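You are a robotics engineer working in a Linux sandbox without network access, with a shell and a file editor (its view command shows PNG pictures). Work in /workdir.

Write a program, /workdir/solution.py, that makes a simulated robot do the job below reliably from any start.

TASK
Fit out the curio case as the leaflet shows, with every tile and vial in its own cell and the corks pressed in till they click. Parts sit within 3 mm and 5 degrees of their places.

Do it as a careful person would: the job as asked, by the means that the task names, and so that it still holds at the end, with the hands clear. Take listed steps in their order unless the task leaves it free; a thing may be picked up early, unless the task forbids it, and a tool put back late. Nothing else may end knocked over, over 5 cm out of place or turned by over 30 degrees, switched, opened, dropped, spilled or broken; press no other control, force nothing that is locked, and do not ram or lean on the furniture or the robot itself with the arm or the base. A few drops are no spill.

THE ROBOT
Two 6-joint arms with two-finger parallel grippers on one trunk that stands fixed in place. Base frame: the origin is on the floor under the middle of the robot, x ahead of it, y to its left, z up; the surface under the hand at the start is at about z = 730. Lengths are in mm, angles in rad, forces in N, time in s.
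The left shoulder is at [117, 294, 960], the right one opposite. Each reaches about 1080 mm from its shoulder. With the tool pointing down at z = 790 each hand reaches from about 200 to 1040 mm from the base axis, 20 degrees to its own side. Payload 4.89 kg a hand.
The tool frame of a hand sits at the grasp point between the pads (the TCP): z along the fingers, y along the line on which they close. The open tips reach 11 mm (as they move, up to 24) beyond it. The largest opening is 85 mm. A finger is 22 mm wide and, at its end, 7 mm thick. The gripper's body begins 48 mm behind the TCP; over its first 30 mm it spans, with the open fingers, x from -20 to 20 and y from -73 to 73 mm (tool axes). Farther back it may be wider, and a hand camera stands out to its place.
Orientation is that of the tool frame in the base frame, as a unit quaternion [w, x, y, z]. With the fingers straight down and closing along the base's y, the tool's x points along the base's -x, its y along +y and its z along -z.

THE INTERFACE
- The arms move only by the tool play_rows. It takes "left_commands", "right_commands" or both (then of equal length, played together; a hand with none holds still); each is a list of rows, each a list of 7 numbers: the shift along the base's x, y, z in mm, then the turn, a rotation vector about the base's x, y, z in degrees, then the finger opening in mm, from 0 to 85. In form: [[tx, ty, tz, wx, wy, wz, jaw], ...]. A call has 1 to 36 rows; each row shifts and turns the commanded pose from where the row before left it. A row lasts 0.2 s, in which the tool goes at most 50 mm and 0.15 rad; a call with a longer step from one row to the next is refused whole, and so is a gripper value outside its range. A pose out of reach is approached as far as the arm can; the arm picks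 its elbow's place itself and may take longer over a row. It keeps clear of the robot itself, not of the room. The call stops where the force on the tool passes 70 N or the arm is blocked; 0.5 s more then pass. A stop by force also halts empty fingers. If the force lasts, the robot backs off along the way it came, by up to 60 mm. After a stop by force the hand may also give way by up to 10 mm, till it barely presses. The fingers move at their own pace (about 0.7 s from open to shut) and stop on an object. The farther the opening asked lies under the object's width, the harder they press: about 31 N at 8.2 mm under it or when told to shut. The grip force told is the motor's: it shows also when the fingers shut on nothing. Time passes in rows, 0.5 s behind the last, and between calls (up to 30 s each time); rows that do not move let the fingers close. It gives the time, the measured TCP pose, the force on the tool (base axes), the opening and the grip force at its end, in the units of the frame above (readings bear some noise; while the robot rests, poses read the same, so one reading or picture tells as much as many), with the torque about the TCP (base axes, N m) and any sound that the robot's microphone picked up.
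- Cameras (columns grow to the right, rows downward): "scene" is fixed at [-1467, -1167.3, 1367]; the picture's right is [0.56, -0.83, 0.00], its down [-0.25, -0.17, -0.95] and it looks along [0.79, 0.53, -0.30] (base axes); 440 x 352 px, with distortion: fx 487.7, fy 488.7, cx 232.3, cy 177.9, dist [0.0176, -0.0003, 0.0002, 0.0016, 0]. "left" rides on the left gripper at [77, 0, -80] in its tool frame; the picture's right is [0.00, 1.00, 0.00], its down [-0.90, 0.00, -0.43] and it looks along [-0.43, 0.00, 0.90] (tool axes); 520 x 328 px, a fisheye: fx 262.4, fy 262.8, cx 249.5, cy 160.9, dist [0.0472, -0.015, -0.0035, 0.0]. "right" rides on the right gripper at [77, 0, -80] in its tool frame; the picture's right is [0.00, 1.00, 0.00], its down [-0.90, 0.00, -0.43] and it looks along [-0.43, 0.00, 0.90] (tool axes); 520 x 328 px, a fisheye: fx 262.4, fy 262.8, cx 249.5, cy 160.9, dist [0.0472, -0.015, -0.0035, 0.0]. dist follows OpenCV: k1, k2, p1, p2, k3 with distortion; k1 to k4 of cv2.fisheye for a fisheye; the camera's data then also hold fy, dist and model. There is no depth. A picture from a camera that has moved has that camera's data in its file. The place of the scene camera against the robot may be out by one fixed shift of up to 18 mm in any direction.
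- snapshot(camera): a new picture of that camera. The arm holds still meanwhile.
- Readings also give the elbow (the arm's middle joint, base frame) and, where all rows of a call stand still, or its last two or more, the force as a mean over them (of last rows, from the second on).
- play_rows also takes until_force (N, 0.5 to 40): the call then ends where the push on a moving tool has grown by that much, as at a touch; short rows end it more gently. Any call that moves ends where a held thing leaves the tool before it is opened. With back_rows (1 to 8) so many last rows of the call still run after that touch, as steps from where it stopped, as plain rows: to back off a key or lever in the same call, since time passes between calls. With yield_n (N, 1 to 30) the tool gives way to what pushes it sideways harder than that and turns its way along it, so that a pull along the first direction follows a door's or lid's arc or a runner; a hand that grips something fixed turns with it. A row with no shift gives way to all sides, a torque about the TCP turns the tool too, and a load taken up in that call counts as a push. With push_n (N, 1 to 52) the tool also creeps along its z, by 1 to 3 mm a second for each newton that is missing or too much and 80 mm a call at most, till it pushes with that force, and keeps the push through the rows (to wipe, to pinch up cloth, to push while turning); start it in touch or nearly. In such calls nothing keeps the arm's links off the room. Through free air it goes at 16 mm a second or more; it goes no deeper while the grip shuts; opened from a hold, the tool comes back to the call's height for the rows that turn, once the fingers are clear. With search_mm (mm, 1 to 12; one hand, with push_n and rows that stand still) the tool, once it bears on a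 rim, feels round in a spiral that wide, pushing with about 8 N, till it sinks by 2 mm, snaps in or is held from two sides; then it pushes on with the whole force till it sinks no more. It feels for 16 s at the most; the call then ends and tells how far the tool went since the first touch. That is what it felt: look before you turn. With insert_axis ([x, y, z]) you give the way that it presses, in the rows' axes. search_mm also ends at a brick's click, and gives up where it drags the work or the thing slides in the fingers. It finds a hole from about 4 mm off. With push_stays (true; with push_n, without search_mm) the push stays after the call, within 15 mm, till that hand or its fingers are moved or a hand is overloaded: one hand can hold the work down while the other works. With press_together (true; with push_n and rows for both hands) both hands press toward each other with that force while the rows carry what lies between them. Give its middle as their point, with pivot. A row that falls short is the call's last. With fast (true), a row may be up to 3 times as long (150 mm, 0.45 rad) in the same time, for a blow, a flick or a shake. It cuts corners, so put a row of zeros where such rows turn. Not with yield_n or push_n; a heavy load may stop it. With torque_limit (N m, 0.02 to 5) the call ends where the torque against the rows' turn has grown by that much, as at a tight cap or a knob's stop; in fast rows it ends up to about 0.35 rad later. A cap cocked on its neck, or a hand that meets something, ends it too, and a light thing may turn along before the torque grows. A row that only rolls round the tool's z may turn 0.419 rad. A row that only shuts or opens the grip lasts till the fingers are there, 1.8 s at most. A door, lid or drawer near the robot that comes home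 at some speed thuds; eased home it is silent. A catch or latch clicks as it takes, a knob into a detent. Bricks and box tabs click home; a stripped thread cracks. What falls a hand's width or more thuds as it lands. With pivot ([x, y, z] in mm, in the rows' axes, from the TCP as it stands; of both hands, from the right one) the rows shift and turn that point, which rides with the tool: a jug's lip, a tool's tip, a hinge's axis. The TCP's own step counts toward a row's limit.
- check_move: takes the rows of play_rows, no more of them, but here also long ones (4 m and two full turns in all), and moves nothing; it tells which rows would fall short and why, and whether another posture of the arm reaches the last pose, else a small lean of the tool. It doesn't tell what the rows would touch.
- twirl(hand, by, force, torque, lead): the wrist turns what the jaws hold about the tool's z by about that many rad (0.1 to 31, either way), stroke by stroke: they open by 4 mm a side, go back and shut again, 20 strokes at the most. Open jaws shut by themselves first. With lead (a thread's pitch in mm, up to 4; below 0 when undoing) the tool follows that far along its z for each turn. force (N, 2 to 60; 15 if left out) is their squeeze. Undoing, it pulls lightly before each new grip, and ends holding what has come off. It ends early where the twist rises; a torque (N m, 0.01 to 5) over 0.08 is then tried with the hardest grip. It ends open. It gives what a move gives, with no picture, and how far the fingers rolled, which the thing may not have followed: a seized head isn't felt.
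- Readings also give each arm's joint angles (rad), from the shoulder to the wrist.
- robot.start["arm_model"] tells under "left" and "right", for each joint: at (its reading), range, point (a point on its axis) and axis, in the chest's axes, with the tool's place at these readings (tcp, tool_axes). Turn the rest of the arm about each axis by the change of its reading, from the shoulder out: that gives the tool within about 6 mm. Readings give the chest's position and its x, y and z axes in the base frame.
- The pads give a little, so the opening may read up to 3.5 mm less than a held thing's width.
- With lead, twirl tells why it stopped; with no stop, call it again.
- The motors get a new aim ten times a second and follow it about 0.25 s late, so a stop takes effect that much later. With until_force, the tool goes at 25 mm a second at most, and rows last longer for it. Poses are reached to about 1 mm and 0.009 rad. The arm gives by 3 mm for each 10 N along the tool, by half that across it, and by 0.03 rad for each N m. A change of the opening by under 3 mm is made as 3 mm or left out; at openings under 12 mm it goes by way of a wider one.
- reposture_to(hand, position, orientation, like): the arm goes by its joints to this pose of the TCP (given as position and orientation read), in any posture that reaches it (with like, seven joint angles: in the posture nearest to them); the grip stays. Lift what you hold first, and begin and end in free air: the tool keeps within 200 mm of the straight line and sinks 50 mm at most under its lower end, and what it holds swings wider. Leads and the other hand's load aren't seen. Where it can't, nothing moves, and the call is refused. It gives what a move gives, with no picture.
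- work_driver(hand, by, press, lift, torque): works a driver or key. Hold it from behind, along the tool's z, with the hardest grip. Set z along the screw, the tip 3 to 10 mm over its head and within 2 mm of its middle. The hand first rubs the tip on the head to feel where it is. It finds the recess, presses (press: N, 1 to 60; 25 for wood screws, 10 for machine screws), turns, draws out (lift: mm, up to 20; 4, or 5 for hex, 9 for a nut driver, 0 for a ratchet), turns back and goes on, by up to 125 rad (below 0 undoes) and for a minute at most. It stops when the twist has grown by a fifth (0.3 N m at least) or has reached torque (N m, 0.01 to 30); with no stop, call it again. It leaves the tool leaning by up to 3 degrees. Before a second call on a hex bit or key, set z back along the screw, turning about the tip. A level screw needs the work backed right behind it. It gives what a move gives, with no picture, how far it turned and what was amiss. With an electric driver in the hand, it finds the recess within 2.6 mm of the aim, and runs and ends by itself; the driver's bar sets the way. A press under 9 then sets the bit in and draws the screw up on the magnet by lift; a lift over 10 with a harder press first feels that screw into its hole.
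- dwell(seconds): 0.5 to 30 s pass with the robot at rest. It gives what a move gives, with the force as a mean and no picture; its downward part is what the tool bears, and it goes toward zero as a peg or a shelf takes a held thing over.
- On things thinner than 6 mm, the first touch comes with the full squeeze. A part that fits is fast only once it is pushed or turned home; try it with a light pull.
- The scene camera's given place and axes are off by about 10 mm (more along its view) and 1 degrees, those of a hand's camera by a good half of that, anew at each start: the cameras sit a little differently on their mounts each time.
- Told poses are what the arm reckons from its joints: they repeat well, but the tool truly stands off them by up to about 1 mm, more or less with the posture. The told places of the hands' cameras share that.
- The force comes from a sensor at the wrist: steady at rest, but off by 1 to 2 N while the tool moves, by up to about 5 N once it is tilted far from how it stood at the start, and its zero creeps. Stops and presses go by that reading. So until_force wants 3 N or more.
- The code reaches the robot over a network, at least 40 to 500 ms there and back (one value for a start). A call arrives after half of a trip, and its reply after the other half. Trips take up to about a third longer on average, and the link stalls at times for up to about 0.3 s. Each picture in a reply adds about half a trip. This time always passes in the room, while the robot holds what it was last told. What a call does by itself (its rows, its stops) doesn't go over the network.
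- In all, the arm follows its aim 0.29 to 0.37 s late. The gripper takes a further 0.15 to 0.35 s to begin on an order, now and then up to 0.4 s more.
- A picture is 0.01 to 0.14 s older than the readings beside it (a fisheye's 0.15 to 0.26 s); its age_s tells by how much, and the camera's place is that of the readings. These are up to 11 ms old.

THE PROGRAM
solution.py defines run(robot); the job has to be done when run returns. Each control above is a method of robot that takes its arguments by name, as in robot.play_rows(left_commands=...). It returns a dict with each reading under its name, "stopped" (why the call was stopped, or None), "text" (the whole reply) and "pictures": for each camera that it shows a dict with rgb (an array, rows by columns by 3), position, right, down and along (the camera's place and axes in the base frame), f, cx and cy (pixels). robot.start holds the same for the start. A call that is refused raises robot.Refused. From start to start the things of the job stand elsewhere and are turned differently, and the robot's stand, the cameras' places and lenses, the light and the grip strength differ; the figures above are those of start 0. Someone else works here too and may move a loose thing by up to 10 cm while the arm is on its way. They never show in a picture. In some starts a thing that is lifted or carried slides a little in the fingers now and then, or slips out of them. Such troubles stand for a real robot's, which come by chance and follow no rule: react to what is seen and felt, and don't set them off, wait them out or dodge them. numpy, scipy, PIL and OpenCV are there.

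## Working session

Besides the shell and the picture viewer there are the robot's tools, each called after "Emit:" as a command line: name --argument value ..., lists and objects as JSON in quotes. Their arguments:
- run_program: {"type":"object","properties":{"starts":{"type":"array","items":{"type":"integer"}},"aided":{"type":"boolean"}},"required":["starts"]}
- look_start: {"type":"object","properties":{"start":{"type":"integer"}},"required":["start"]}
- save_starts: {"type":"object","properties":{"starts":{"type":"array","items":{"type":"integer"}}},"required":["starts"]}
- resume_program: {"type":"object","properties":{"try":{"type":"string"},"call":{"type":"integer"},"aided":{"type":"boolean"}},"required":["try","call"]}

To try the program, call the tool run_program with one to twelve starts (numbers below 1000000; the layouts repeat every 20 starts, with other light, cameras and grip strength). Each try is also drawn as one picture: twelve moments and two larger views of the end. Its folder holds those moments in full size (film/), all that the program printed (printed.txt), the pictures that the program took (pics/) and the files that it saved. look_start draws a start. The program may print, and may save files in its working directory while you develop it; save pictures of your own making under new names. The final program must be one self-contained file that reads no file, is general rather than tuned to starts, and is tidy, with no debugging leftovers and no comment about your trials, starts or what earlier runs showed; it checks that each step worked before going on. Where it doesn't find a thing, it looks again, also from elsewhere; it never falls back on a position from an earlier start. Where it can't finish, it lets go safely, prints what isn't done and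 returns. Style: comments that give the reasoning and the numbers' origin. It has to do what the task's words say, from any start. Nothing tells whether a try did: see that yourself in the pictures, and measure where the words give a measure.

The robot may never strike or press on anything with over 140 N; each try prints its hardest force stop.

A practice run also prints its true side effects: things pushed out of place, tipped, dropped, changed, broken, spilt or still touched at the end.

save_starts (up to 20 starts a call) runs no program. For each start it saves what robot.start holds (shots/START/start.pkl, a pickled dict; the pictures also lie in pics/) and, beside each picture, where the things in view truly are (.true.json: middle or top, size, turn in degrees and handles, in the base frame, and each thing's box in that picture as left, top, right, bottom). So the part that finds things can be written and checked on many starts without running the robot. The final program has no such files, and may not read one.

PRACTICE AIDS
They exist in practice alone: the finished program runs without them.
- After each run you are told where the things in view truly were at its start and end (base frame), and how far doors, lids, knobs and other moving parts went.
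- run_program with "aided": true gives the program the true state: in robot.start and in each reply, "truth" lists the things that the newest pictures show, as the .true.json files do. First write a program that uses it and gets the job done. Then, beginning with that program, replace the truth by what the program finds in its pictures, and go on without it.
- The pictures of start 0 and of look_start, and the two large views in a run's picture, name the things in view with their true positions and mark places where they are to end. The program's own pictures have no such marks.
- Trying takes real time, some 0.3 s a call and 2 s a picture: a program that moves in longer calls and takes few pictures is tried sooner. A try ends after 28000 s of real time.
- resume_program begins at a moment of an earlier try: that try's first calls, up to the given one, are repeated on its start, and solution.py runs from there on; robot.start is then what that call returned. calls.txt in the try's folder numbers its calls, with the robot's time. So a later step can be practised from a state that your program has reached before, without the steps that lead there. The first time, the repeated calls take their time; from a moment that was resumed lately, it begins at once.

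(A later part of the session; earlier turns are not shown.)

```bash
cd /workdir; wc -l src/*.py; cat dev/mk.sh; cat dev/devhead.py; cat dev/ed.py
```

```text
   128 src/a_head.py
   290 src/b_view.py
   186 src/c_hand.py
   188 src/d_case.py
   268 src/e_parts.py
    73 src/f_leaflet.py
   105 src/g_bench.py
   176 src/h_lost.py
    99 src/i_seat.py
   572 src/j_job.py
  2085 total
#!/bin/bash
# build solution.py from the sources (+ an optional experiment that overrides run)
cat /workdir/src/[a-z]_*.py > /workdir/solution.py
if [ -n "$1" ]; then cat /workdir/dev/devhead.py "$@" >> /workdir/solution.py; fi
python3 -m py_compile /workdir/solution.py

import pickle, sys, builtins, traceback
np.set_printoptions(suppress=True,precision=2,linewidth=200)
U=np.array([1,1,0])/2**.5; V=np.array([1,-1,0])/2**.5
def W(u,v,z): return u*U+v*V+z*UP
def uvz(p): p=np.asarray(p); return np.stack([p@U,p@V,p[...,2]],-1)
def desc(F): return f"{uvz(F[:3,3])} yaw {bearing(F[:3,0]):.2f} tilt {np.degrees(np.arccos(np.clip(F[2,2],-1,1))):.2f}"
LOG=[]; CUR=[None]; TAG=['']; JOB=[None]; TRACE=open('trace.txt','w')
def note(*a): builtins.print(*a,file=TRACE,flush=True)
def print(*a): builtins.print(str(a[0])[:700 if 'Traceback' in a[0] or 'File' in a[0] else 130],*a[1:]); note('!!',*a)
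def caller():
    f=sys._getframe(2); names=[]
    while f:
        n=f.f_code.co_name
        if n not in ('play','go','touch','trace','travel','swing_to','rise','set_jaw','look','wrapped','look_at','lower','play2','<listcomp>'): names.append(n)
        f=f.f_back
    return names[0]
def look(self):
    rep=self.robot.snapshot(camera=self.side); p=dict(rep['pictures'][self.side]); job=JOB[0]
    p.update(tcp=self.at.copy(),R=self.tool[:3,:3].copy(),gap=self.gap,tag=caller(),m=self.mount_error.copy(),truth=rep.get('truth'),t=self.reply['t'])
    if job is not None and CUR[0] is not None:
        part=CUR[0]
        p.update(part=part.name,kind=type(part).__name__,frame=part.frame,seat=part.seat,case=job.bench.case,held=job.held,fallen=part.fallen,paint=part.paint,idx=job.bench.parts.index(part),frames=[q.frame for q in job.bench.parts])
    LOG.append(p); note(f"   look {len(LOG)-1} {p['tag']}")
    return self.view_of(rep)
Hand.look=look
_play=Hand.play
def play(self,steps,**o):
    out=_play(self,steps,**o); r=self.reply; c=caller()
    if o or out or r.get('heard') or not np.any(steps) or c.startswith('seat'):
        note(f"   {r['t']:6.1f} {self.side[0]} {c:12s} uvz{uvz(self.at)} gap {self.gap:.1f} F{np.array([self.force@U,self.force@V,self.force[2]]).round(1)} {' '.join(f'{k[:5]}={v}' for k,v in o.items())} {("HIT" if "as much as was asked" in out else out[:120]) if out else ""} {r.get('heard') or ''}")
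        if 'push_n' in o: note('      ',r['text'][:600].replace('\n',' | '))
    return out
Hand.play=play
_put=Job.advance
def advance(self,part):
    CUR[0]=part; note('==',part.name); return _put(self,part)
Job.advance=advance
_lr=Job.look_round
def lr(self,part,spot,radius):
    f,s=_lr(self,part,spot,radius); t=[x for x in self.hand.reply.get('truth') or [] if type(part).__name__.lower() in x['name']]
    note(f"   located {desc(f)} mid {uvz(carry(f,part.centre*UP))} score {s:.2f}"); return f,s
Job.look_round=lr
_init=Job.__init__
def init(self,robot): _init(self,robot); JOB[0]=self
Job.__init__=init
_fit=Part.fit
def fit(self,view,frame):
    f,s=_fit(self,view,frame)
    if sys._getframe(1).f_code.co_name not in('<listcomp>','sightings'): note(f"   fit {desc(f)} share {s:.2f}")
    return f,s
Part.fit=fit
_cg=Job.choose_move
def cg(self,part,aside=False):
    import time; t=time.process_time(); m=_cg(self,part,aside); g,goal=m.grip,m.goal; a,b=part.frame@g.tool,goal@g.tool
    note(f"   grip cost {g.cost} w{g.widths[1]:.0f}+{g.opening-g.widths[1]:.0f} lean {tilt_of(-a[:3,2]):.0f}>{tilt_of(-b[:3,2]):.0f} cam {bearing(-a[:3,0]):.0f}>{bearing(-b[:3,0]):.0f} {m.finish.__name__[:3]}{' ASIDE '+part.name if aside else ''} {desc(goal)} {time.process_time()-t:.1f}s")
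    return m
Job.choose_move=cg
def dump(**k): pickle.dump(dict(pics=LOG,**k),open('log.pkl','wb'))
_run=run
def run(robot):
    try: _run(robot)
    except Exception: print(traceback.format_exc()[-700:])
    finally:
        j=JOB[0]; b=getattr(j,'bench',None); dump(case=b and b.case,sockets=getattr(j,'sockets',None),bench=b and {**vars(b),'parts':[(type(q).__name__,vars(q)) for q in b.parts]})
def sub(p,*pairs):
    p='/workdir/'+p; s=open(p).read()
    for a,b in pairs:
        assert s.count(a)==1,(p,a,s.count(a))
        s=s.replace(a,b)
    open(p,'w').write(s)
def between(p,a,b,new):
    p='/workdir/'+p; s=open(p).read(); i=s.index(a); j=s.index(b,i) if b else len(s)
    open(p,'w').write(s[:i]+new+s[j:])
```

```bash
cd /workdir; cat src/a_head.py src/b_view.py src/c_hand.py
```

```text
"""Fit out the curio case as its leaflet shows."""
from collections import namedtuple
from contextlib import suppress
from functools import partial
from itertools import islice, permutations, product

import cv2
import numpy as np
from scipy.ndimage import gaussian_filter1d
from scipy.optimize import least_squares, linear_sum_assignment
from scipy.sparse import coo_matrix
from scipy.sparse.csgraph import dijkstra
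from scipy.spatial.transform import Rotation

# ----------------------------------------------------------------------------------------------
# The kit, in mm, as measured on calibrated close pictures. The case's frame lies in the middle of
# its rim, x along its length, z up.
# ----------------------------------------------------------------------------------------------
PITCH = 50.0                       # from cell to cell: 46 of room and 4 of divider
CASE_OUT = (106.0, 81.0)           # half sizes of the rim, outside ...
CASE_IN = (98.0, 73.0)             # ... and inside
WALL = CASE_OUT[0] - CASE_IN[0]
FLOOR_Z, MAT_Z = -20.0, -24.0      # the case's floor and the mat it stands on
CORNERS = (32.0, 8.0, 6.0)         # length, width and height of the strips that hold the case
SOCKET_Z = -6.0                    # top of the white blocks that take the vials
SOCKET_HALF, RING_R, HOLE_R = 21.8, 17.7, 12.4
CELLS = [(x, y) for y in (PITCH, 0.0, -PITCH) for x in PITCH * np.array([1.5, 0.5, -0.5, -1.5])]
LONG_HALF, SHORT_HALF = 101.0, 76.0
DIVIDER_T, DIVIDER_H = 4.0, 20.0
SLOT_GRIP = 3.0                    # how far a divider's end reaches into its slot
CHOCK = (7.0, 2.75, 9.0)           # half sizes and height of the four that hold a waiting divider
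TILE_HALF, TILE_H = 22.0, 14.0
VIAL_R, VIAL_H = 12.0, 52.0
PIGMENT_R, PIGMENT_H, LABEL_FOOT = 10.8, 36.0, 17.0
CORK_R, CORK_H, CORK_HEAD = 8.7, 18.0, 10.0
WOOD_TINT, CORK_TINT = np.array([0.30, 0.0, -0.30]), np.array([0.34, 0.02, -0.36])
DARK_TINT = np.array([0.17, -0.02, -0.15])     # the cut edges of dividers and tiles
MAT_T = 10.6                       # how far the table lies below the mat
PLAN_SCALE = 0.445                 # of the leaflet's picture from above
TABLE_Z = 730.0                    # the task's rough figure; only where the first search starts
HOVER = 22.0                       # a held part is lowered by feel from this far above its place
ARM_R = 70.0                       # room for forearm and wrist, which are about 120 thick
UP = np.array([0.0, 0.0, 1.0])


class Trouble(Exception):
    """A step has not worked out."""


class Lost(Trouble):
    """A part is nowhere to be seen, so another try would be of no use."""


# ----------------------------------------------------------------------------------------------
# Poses are 4 x 4 matrices; angles are in degrees.
# ----------------------------------------------------------------------------------------------
def pose(position=(0, 0, 0), rotation=None):
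    out = np.eye(4)
    out[:3, 3] = position
    if rotation is not None:
        out[:3, :3] = rotation
    return out


def turn(*rotvec):
    return Rotation.from_rotvec(rotvec, degrees=True).as_matrix()


def rotvec_of(rotation):
    return Rotation.from_matrix(rotation).as_rotvec(degrees=True)


def angle_between(frame, other):
    return np.linalg.norm(rotvec_of(frame[:3, :3].T @ other[:3, :3]))


def flat_pose(x, y, z, yaw):
    return pose((x, y, z), turn(0, 0, yaw))


def nudge(six):
    """The pose of three shifts and a rotation vector."""
    return pose(six[:3], turn(*six[3:]))


def moved(frame, shift):
    """The frame shifted along the base's axes."""
    return pose(frame[:3, 3] + shift, frame[:3, :3])


def carry(frame, points):
    return np.asarray(points, float) @ frame[:3, :3].T + frame[:3, 3]


def local(frame, points):
    return (np.asarray(points, float) - frame[:3, 3]) @ frame[:3, :3]


def bearing(vector):
    return np.degrees(np.arctan2(vector[1], vector[0]))


def wrap(angle, period=360.0):
    return (angle + period / 2) % period - period / 2


def heading(yaw):
    return turn(0, 0, yaw)[:, 0]


def tilt_of(axis):
    return np.degrees(np.arccos(np.clip(axis[2], -1, 1)))


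def tool_axes(yaw, lean=0.0):
    """Fingers down, the camera looking toward yaw; lean swings the fingers that way too."""
    return turn(0, 0, yaw) @ turn(0, -lean, 0) @ np.diag([-1.0, 1.0, -1.0])


def tip_length(gap):
    """How far the fingertips reach beyond the TCP: they swing on 57 mm links, 24 shut, 11 open."""
    return np.sqrt(57.15 ** 2 - (gap / 2 - 5) ** 2) - 32.6


def box_corners(xs, ys, zs):
    return np.array([(x, y, z) for x in xs for y in ys for z in zs], float)


# ----------------------------------------------------------------------------------------------
# Pictures
# ----------------------------------------------------------------------------------------------
class View:
    """A hand camera's fisheye picture with the pose that it was taken from."""

    def __init__(self, picture, tool, gap, mount_error):
        self.rgb = np.asarray(picture["rgb"], np.float32)
        self.focal = np.array([picture["f"], picture.get("fy", picture["f"])])
        self.centre = np.array([picture["cx"], picture["cy"]])
        self.dist = np.asarray(picture.get("dist", np.zeros(4)))[:4]
        u, _, vt = np.linalg.svd(np.stack([picture[k] for k in ("right", "down", "along")], 1))
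        self.told = pose(picture["position"], u @ vt)
        self.tool, self.gap = tool, gap
        self.correct(mount_error)

    def correct(self, mount_error):
        self.camera = self.told @ mount_error
        self.eye = self.camera[:3, 3]
        self.clear = self.clear_pixels()

    def stretch(self, angle):
        return 1 + sum(k * angle ** (2 * i + 2) for i, k in enumerate(self.dist))

    def project(self, points, camera=None):
        camera = self.camera if camera is None else camera
        seen = local(camera, points)
        off_axis = np.maximum(np.hypot(seen[..., 0], seen[..., 1]), 1e-9)
        # Beyond 1.3 rad, outside the picture, the lens polynomial would fold back.
        angle = np.arctan2(off_axis, seen[..., 2])
        scale = angle * self.stretch(np.minimum(angle, 1.3)) / off_axis
        return seen[..., :2] * scale[..., None] * self.focal + self.centre

    def rays(self, pixels):
        """Unit rays in the camera's own axes."""
        flat = (np.asarray(pixels, float) - self.centre) / self.focal
        radius = np.maximum(np.linalg.norm(flat, axis=-1), 1e-9)
        angle = radius
        for _ in range(6):
            angle = radius / self.stretch(angle)
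        return np.concatenate([flat * (np.sin(angle) / radius)[..., None],
                               np.cos(angle)[..., None]], -1)

    def clear_pixels(self):
        """Where the picture shows the room: not the gripper, not the lens's black corners."""
        height, width = self.rgb.shape[:2]
        mask = np.zeros((height, width), np.uint8)
        cv2.circle(mask, tuple(int(c) for c in self.centre), int(1.08 * self.focal[0]), 1, -1)
        inner, tip = self.gap / 2, tip_length(self.gap)
        finger = np.vstack([box_corners((-12, 12), (inner - 0.5, inner + 8), (tip + 1,)),
                            box_corners((-12, 12), (inner - 0.5, inner + 15), (tip - 10, tip - 42))])
        links = np.vstack([box_corners((-15, 15), (inner - 0.5, inner + 22), (tip - 40,)),
                           box_corners((-20, 20), (inner, inner + 33), (tip - 50,)),
                           box_corners((-20, 20), (min(inner, 10), 64), (-60,))])
        body = box_corners((-38, 38), (-45, 45), (-62, -70))
        for part in (finger, finger * (1, -1, 1), links, links * (1, -1, 1), body):
            # The middles of all edges go in too, since the lens bends straight lines.
            outline = self.project(carry(self.tool, (part[:, None] + part[None]).reshape(-1, 3) / 2))
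            cv2.fillConvexPoly(mask, cv2.convexHull(np.round(outline).astype(np.int32)), 0)
        mask[:2], mask[-2:], mask[:, :2], mask[:, -2:] = 0, 0, 0, 0
        return mask

    def sample(self, pixels):
        """Colours at a two-dimensional array of pixels, and which of them are clear."""
        pixels = np.ascontiguousarray(pixels, np.float32)
        return (np.maximum(cv2.remap(self.rgb, pixels, None, cv2.INTER_CUBIC), 0),
                cv2.remap(self.clear, pixels, None, cv2.INTER_NEAREST) > 0)

    def colours(self, points):
        """The colours of those points that can be seen."""
        colours, clear = self.sample(self.project(points)[None])
        return colours[clear]


class TopView:
    """A picture redrawn true to scale on a frame's x-y plane: columns along x, rows along y."""

    def __init__(self, view, frame, half_x, half_y, step=1.0):
        self.frame, self.step = frame, step
        self.x, self.y = np.meshgrid(np.arange(-half_x, half_x + step / 2, step),
                                     np.arange(-half_y, half_y + step / 2, step))
        self.points = carry(frame, np.stack([self.x, self.y, 0 * self.x], -1))
        self.rgb, self.clear = view.sample(view.project(self.points))

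    def mean(self, image, shape, size):
        """At each place, the image's mean over shape(x, y), which reaches size mm from there."""
        ticks = np.arange(-np.ceil(size / self.step), np.ceil(size / self.step) + 1) * self.step
        kernel = shape(*np.meshgrid(ticks, ticks)).astype(np.float32)
        return cv2.filter2D(image.astype(np.float32), -1, kernel / kernel.sum())

    def ring_mean(self, image, inner, outer):
        return self.mean(image, lambda x, y: (np.hypot(x, y) >= inner) & (np.hypot(x, y) <= outer),
                         outer)

    def against_ground(self):
        """Each place's brightness over that of the ground round it, and how unlike the ground it
        is, from 0 to 1. The ground is the median over 130 mm, wider than any part with its shadow."""
        filled = np.where(self.clear[..., None], self.rgb, np.median(self.rgb[self.clear], axis=0))
        ground = cv2.medianBlur(np.clip(filled, 0, 255).astype(np.uint8), int(65 / self.step) * 2 + 1)
        ratio = (brightness(self.rgb) + 4) / (brightness(ground) + 4)
        unlike = np.maximum(distance(tint(self.rgb), tint(ground + 0.0)) / 0.25, np.abs(np.log(ratio)) / 0.6)
        return ratio, np.minimum(unlike, 1.0)

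    def peaks(self, score, least, apart, most):
        """Row and column of the score's highest peaks."""
        score, found = score.copy(), []
        while len(found) < most and score.max() > least:
            at = np.unravel_index(score.argmax(), score.shape)
            found.append(at)
            score[np.hypot(self.x - self.x[at], self.y - self.y[at]) < apart] = -np.inf
        return found


def brightness(rgb):
    return rgb.mean(-1)


def tint(rgb):
    """A colour without its brightness, so that shade and exposure drop out."""
    return (rgb + 4) / (brightness(rgb)[..., None] + 4) - 1


def shade_free(rgb):
    """A colour as four numbers, in which shade counts for little."""
    return np.concatenate([tint(rgb), 0.4 * np.log(brightness(rgb) + 4)[..., None]], -1)


def distance(a, b):
    return np.linalg.norm(a - b, axis=-1)


# ----------------------------------------------------------------------------------------------
# Outlines, and fitting them to the edges in pictures. An outline is an array (n, 2, 3): points on
# a thing's edges, each with the edge's direction, running anticlockwise round the face it bounds.
# ----------------------------------------------------------------------------------------------
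def line(start, end, spacing=2.5):
    start, end = np.array(start, float), np.array(end, float)
    length = distance(start, end)
    count = max(2, int(length / spacing))
    points = start + (np.arange(count)[:, None] + 0.5) / count * (end - start)
    return np.stack([points, np.tile((end - start) / length, (count, 1))], 1)


def rectangle(half_x, half_y, centre=(0, 0, 0), spacing=2.5, corner=2.0):
    """Its four sides, short of the corners, which blur rounds off."""
    x, y, a, b = half_x, half_y, half_x - corner, half_y - corner
    sides = [((x, -b), (x, b)), ((a, y), (-a, y)), ((-x, b), (-x, -b)), ((-a, -y), (a, -y))]
    return np.vstack([line(np.r_[p, 0] + centre, np.r_[q, 0] + centre, spacing) for p, q in sides])


def circle(radius, centre=(0, 0, 0), count=40):
    angle = np.arange(count) * 2 * np.pi / count
    cos, sin = np.cos(angle), np.sin(angle)
    return np.stack([radius * np.stack([cos, sin, 0 * cos], 1) + centre,
                     np.stack([-sin, cos, 0 * cos], 1)], 1)


def box_outline(eye, half_x, half_y, height):
    """A box seen from the eye, above it: its top's far edges, its top's near edges, and the edges
    that end the side faces in view."""
    corners = np.array([(half_x, -half_y), (half_x, half_y), (-half_x, half_y), (-half_x, -half_y)])
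    shows = [eye[0] > half_x, eye[1] > half_y, eye[0] < -half_x, eye[1] < -half_y]
    far, near, sides = ([np.zeros((0, 2, 3))] for _ in range(3))
    for i in range(4):
        start, end = np.r_[corners[i], 0], np.r_[corners[(i + 1) % 4], 0]
        length = distance(start, end)
        inset = (end - start) / length
        foot = line(start + inset, end - inset, min(2.0, length / 12))
        (near if shows[i] else far).append(foot + [height * UP, 0 * UP])
        if shows[i]:
            sides.append(foot)
        if shows[i] != shows[i - 1]:
            ends = (start + (height - 1) * UP, start + UP)
            sides.append(line(*(ends if shows[i] else ends[::-1])))
    return np.vstack(far), np.vstack(near), np.vstack(sides)


def cylinder_outline(eye, radius, low, high, top_radius=None):
    """An upright cylinder's silhouette as seen from above, from the eye."""
    toward = bearing(eye)
    spread = np.degrees(np.arccos(radius / max(np.hypot(*eye[:2]), radius)))
    top, foot = circle(top_radius or radius, (0, 0, high)), circle(radius, (0, 0, low))
    near = np.abs(wrap(bearing(foot[:, 0].T) - toward)) < spread
    lines = [top[~near], foot[near]]
    if spread > 45:
        down, up = radius * heading(toward - spread), radius * heading(toward + spread)
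        lines += [line(down + high * UP, down + low * UP), line(up + low * UP, up + high * UP)]
    return np.vstack(lines)


def place(frame, outline):
    return np.stack([carry(frame, outline[:, 0]), outline[:, 1] @ frame[:3, :3].T], 1)


class Edges:
    """The edges that a picture shows within reach (mm) of an outline.

    Colours are read across the outline, from inside to outside, and the steepest step is the edge.
    If inside(colours) tells how much a colour is like the thing's own, only its fall counts.
    """

    def __init__(self, view, outline, reach, inside=None, least=3.0):
        points, along = outline[:, 0], outline[:, 1]
        sight = points - view.eye
        self.depth = np.linalg.norm(sight, axis=1)
        across = np.cross(sight, along)
        across /= np.linalg.norm(across, axis=1, keepdims=True)
        # Steps of a quarter pixel; two more pixels on each side feed the smoothing.
        step = np.median(self.depth) / view.focal[0] / 4
        count = int(reach / step) + 8
        offsets = np.arange(-count, count + 1) * step
        colours, clear = view.sample(view.project(points[:, None] + offsets[:, None] * across[:, None]))
        if inside is None:
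            slope = np.linalg.norm(gaussian_filter1d(colours, 2.0, axis=1, order=1), axis=2)
        else:
            slope = -gaussian_filter1d(inside(colours), 2.0, axis=1, order=1)
        # Only true peaks count, and of two alike the nearer one.
        peak = (slope >= np.roll(slope, 1, 1)) & (slope > np.roll(slope, -1, 1))
        merit = slope * peak * (np.abs(offsets) <= reach) * (1 - 0.4 * (offsets / reach) ** 2)
        rows, best = np.arange(len(points)), np.clip(merit.argmax(1), 1, 2 * count - 1)
        before, top, after = (slope[rows, best + k] for k in (-1, 0, 1))
        shift = 0.5 * (before - after) / np.minimum(before - 2 * top + after, -1e-6)
        self.view, self.outline, self.seen = view, outline, clear.all(1)
        self.across, self.slope, self.step = across, slope * clear, step
        self.found = self.seen & (merit[rows, best] * 4 > least)
        edge = points + (offsets[best] + np.clip(shift, -1, 1) * step)[:, None] * across
        rays = local(view.camera, edge)
        self.rays = rays / np.linalg.norm(rays, axis=1, keepdims=True)

    def votes(self, shifts):
        """How much edge lies under the outline for each of many ways to shift its points."""
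        index = np.round((shifts * self.across).sum(-1) / self.step).astype(int) + self.slope.shape[1] // 2
        strength = np.sqrt(np.maximum(self.slope, 0))
        return strength[np.arange(len(strength)), np.clip(index, 0, strength.shape[1] - 1)].sum(-1)

    def misses(self, outline, camera=None):
        """By how many mm the rays to the found edges pass the outline as it now lies."""
        camera = self.view.camera if camera is None else camera
        outline = outline[self.found]
        across = np.cross(outline[:, 0] - camera[:3, 3], outline[:, 1])
        across /= np.linalg.norm(across, axis=1, keepdims=True)
        return ((self.rays[self.found] @ camera[:3, :3].T) * across).sum(1) * self.depth[self.found]


def slide_outline(view, frame, outlines, reach, swing):
    """Try all shifts within reach, and turns within swing, in the frame's plane; keep the best.
    This does not get caught on the wrong one of two parallel edges, as a fit may."""
    ticks = np.linspace(-1, 1, 17)
    tries = box_corners(reach * ticks, reach * ticks, np.unique(swing * ticks[::2]))
    votes = np.zeros(len(tries))
    for outline, inside in outlines(view, frame):
        if len(outline):
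            round_z = np.radians(np.cross(UP, outline[:, 0]))
            shifts = tries[:, None] * (1, 1, 0) + tries[:, None, 2:] * round_z
            edges = Edges(view, place(frame, outline), 1.5 * reach, inside)
            votes += edges.votes(shifts @ frame[:3, :3].T)
    x, y, yaw = tries[votes.argmax()]
    return frame @ flat_pose(x, y, 0, yaw)


def fit_outline(views, frame, outlines, freedom, reaches, shift=None):
    """Move a frame till its outlines lie on the pictures' edges.

    outlines(view, frame) lists (outline in the frame, inside or None). freedom holds the spread
    expected of each of the six shifts and turns, 0 for none; shift(frame, six) applies them.
    Gives the frame and the share of the visible outline that lies on an edge.
    """
    shift = shift or (lambda base, six: base @ nudge(six))
    freedom = np.array(freedom, float)
    free, start, six, share = freedom > 0, frame, np.zeros(6), 0.0
    for reach in reaches:
        sets = [(outline, Edges(view, place(frame, outline), reach, inside))
                for view in views for outline, inside in outlines(view, frame) if len(outline)]
        seen = sum(edges.seen.sum() for _, edges in sets)
        if sum(edges.found.sum() for _, edges in sets) < 12:
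            return frame, 0.0

        def misses(values):
            six[free] = values
            now = shift(start, six)
            return np.concatenate([edges.misses(place(now, outline)) for outline, edges in sets]
                                  + [0.3 * values / freedom[free]])

        fit = least_squares(misses, six[free], loss="cauchy", f_scale=max(0.25, reach / 8))
        pixel = 4 * sets[0][1].step
        share = (np.abs(misses(fit.x)[:-free.sum()]) < max(0.6, 0.8 * pixel)).sum() / max(seen, 25)
        frame = shift(start, six)
    return frame, share


# ----------------------------------------------------------------------------------------------
# The arm
# ----------------------------------------------------------------------------------------------
class Hand:
    """One arm with its gripper, force sensor and camera."""

    def __init__(self, robot, side):
        self.robot, self.side, self.heard = robot, side, ""
        self.read(robot.start)
        self.aim = self.tool.copy()           # the commanded pose, as well as it is known
        self.jaw = min(85.0, self.gap)
        self.mount_error = np.eye(4)
        self.first_view = self.view_of(robot.start)
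        self.mount = np.linalg.inv(self.tool) @ self.first_view.told
        model = robot.start["arm_model"][side]
        chest = pose(robot.start["chest position"], np.array(robot.start["chest axes"]).T)
        self.joint_points = carry(chest, model["point"])
        self.joint_axes = np.array(model["axis"]) @ chest[:3, :3].T
        self.joint_zero, self.joint_range = np.array(model["at"]), np.array(model["range"])
        self.model_tool = chest @ pose(model["tcp"], np.array(model["tool_axes"]).T)

    def read(self, reply):
        w, x, y, z = reply[self.side + "_orientation"]
        self.tool = pose(reply[self.side + "_position"], Rotation.from_quat([x, y, z, w]).as_matrix())
        self.at = self.tool[:3, 3]
        self.gap = reply[self.side + "_finger_gap"]
        self.joints = np.array(reply[self.side + "_joint angles"])
        self.force = np.array(reply.get(self.side + "_mean force", reply[self.side + "_ft_force"]))
        self.moment = np.array(reply[self.side + "_moment"])
        self.heard += reply.get("heard") or ""
        self.reply = reply

    def view_of(self, reply):
        return View(reply["pictures"][self.side], self.tool, self.gap, self.mount_error)

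    def look(self):
        return self.view_of(self.robot.snapshot(camera=self.side))

    # -- reach ---------------------------------------------------------------------------------
    def forward(self, joints):
        """The tool's pose at these joint angles, how each joint would move it, and where each is."""
        link, axes, points = np.eye(4), [], []
        for point, axis, angle in zip(self.joint_points, self.joint_axes, joints - self.joint_zero):
            axes.append(link[:3, :3] @ axis)
            points.append(carry(link, point))
            rotation = cv2.Rodrigues(axis * angle)[0]
            link = link @ pose(point - rotation @ point, rotation)
        tool = link @ self.model_tool
        axes, points = np.array(axes), np.array(points)
        return tool, np.hstack([np.cross(axes, tool[:3, 3] - points), 200 * axes]).T, points

    def posture(self, target):
        """The joint angles for a pose, or None if it can't be reached with room to spare."""
        # Start as the arm stood at first, swung round to the target and with the wrist unwound.
        joints = self.joint_zero.copy()
        swing = np.radians(wrap(bearing(target[:3, 3] - self.joint_points[0])
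                                - bearing(self.model_tool[:3, 3] - self.joint_points[0])))
        joints[0] += swing * self.joint_axes[0, 2]
        yaw = np.radians(bearing(target[:3, 1]) - bearing(self.model_tool[:3, 1]))
        joints[6] = wrap(joints[6] + (yaw - swing) * self.joint_axes[6, 2], 2 * np.pi)
        for _ in range(25):
            tool, slopes, _ = self.forward(joints)
            error = np.r_[target[:3, 3] - tool[:3, 3],
                          200 * cv2.Rodrigues(target[:3, :3] @ tool[:3, :3].T)[0].ravel()]
            if np.abs(error).max() < 0.5:
                low, high = self.joint_range.T
                room = np.minimum(joints - low, high - joints)[high > low]
                # An elbow nearly straight leaves no reach for corrections.
                return joints if room.min() > 0.12 and joints[3] > 0.35 else None
            step = slopes.T @ np.linalg.solve(slopes @ slopes.T + 100 * np.eye(6), error)
            joints += step * min(1.0, 0.4 / np.abs(step).max())
        return None

    def reaches(self, *targets):
        return all(self.posture(target) is not None for target in targets)

    def spine(self, target):
        """Points along forearm and wrist at a pose within reach. Under a leaning tool they hang low."""
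        joints = self.forward(self.posture(target))[2][3:]
        return np.linspace(joints[:-1], joints[1:], 8).reshape(-1, 3)

    # -- moves ---------------------------------------------------------------------------------
    def play(self, steps, **options):
        """Play steps (shift and turn) with the jaw as it is set; gives why they stopped, or None."""
        for first in range(0, len(steps), 36):
            part = np.array(steps[first:first + 36], float)
            rows = [[*map(float, step), float(self.jaw)] for step in part]
            self.read(self.robot.play_rows(**{self.side + "_commands": rows}, **options))
            if self.reply["stopped"] or "push_n" in options:
                self.aim = self.tool.copy()
                if "left the tool" in (self.reply["stopped"] or ""):
                    raise Trouble("it slipped out of the fingers")
                return self.reply["stopped"]
            for step in part:
                self.aim = pose(self.aim[:3, 3] + step[:3], turn(*step[3:]) @ self.aim[:3, :3])
        return None

    def steps_to(self, target, start=None, speed=30.0):
        """Straight steps of at most speed mm and 7 degrees (a row allows 50 and 8.6)."""
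        start = self.aim if start is None else start
        whole = np.r_[target[:3, 3] - start[:3, 3], rotvec_of(target[:3, :3] @ start[:3, :3].T)]
        count = int(np.ceil(max(np.linalg.norm(whole[:3]) / speed, np.linalg.norm(whole[3:]) / 7, 1)))
        return [whole / count] * count

    def go(self, *targets, speed=30.0):
        """Through free air along these poses, then at rest long enough for a sharp picture."""
        for way in (targets, targets[-1:]):
            stopped = self.trace(list(way), speed)
            if stopped:
                raise Trouble(f"the arm {stopped}")
            error = self.error(way[-1])
            if np.abs(error[:3]).max() < 3 and np.abs(error[3:]).max() < 2:
                # Readings scatter round the commanded pose, so they slowly put its bookkeeping right.
                self.aim = pose(self.aim[:3, 3] - 0.3 * error[:3], turn(*(-0.3 * error[3:])) @ self.aim[:3, :3])
                return
            # After a push the commanded pose lay deeper than was known; in free air that shows.
            self.aim = self.tool.copy()
        raise Trouble("the arm fell short of its goal")

    def trace(self, poses, speed=30.0, **options):
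        """Along these poses, with at least a row to each; gives why it stopped, or None."""
        steps = [step for start, end in zip([self.aim] + poses, poses) for step in self.steps_to(end, start, speed)]
        return self.play(steps + [np.zeros(6)] * 2, **options)

    def touch(self, target, force):
        """Slowly toward a pose, till the push has grown by that force; gives whether it has."""
        return bool(self.play(self.steps_to(target, speed=3.0), until_force=force))

    def above(self, target, height):
        """A pose raised to at least a height, and drawn in if it would else be out of reach there."""
        raised = moved(target, max(0.0, height - target[2, 3]) * UP)
        drawn_in = (moved(raised, -back * heading(outward(self, target[:3, 3]))) for back in range(0, 120, 20))
        return next((nearer for nearer in drawn_in if self.reaches(nearer)), raised)

    def rise(self, height):
        if self.aim[2, 3] < height - 2:
            self.go(self.above(self.aim, height))

    def error(self, target):
        return np.r_[target[:3, 3] - self.at, rotvec_of(target[:3, :3] @ self.tool[:3, :3].T)]

    def swing_to(self, target, via=(), speed=30.0):
        """Go to a pose by way of these points, turning as the joints would on their direct way,
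        which keeps the wrist within its range."""
        goal = self.posture(target)
        if goal is None:
            raise Trouble("a pose is out of reach")
        points = np.vstack([self.aim[:3, 3], *via, target[:3, 3]])
        along = np.r_[0, np.cumsum(distance(points[1:], points[:-1]) + 1e-6)]
        count = int(max(along[-1] / speed, np.degrees(np.abs(goal - self.joints).max()) / 5)) + 1
        way = [pose([np.interp(share * along[-1], along, column) for column in points.T],
                    self.forward(self.joints + share * (goal - self.joints))[0][:3, :3])
               for share in np.arange(1, count) / count]
        if len(via) and not self.reaches(*way[::3]):
            return self.swing_to(target, (), speed)
        self.go(*way, target)

    def travel(self, target, clear_z):
        """Up to the height clear_z if below it, over to the target, and down to it."""
        self.rise(clear_z)
        self.swing_to(self.above(target, clear_z))
        if target[2, 3] < clear_z:
            self.go(target)

    def set_jaw(self, opening):
        # The fingers start up to 0.75 s late and need 0.7 s for their whole way.
        self.jaw = float(np.clip(opening, 0, 85))
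        self.play([np.zeros(6)] * 7)

    def looking_at(self, point, range_, yaw, lean):
        """The tool's pose that has the point in the middle of the picture, range_ mm away."""
        axes = tool_axes(yaw, lean)
        return pose(point - axes @ (self.mount[:3, 3] + range_ * self.mount[:3, 2]), axes)

    def hull(self, gap):
        """Points on fingers, links, body, camera and wrist, in the tool's frame."""
        def block(*spans):
            return box_corners(*(np.linspace(*span, 5) for span in spans))

        tip = tip_length(gap)
        side = np.vstack([block((-11, 11), (gap / 2, gap / 2 + 7), (tip, tip - 40)),
                          block((-20, 20), (0, gap / 2 + 33), (tip - 50, -78))])
        return np.vstack([side, side * (1, -1, 1), block((-40, 40), (-45, 45), (-62, -150)),
                          block((57, 100), (-25, 25), (-65, -110)), block((-55, 55), (-55, 55), (-150, -280))])
```

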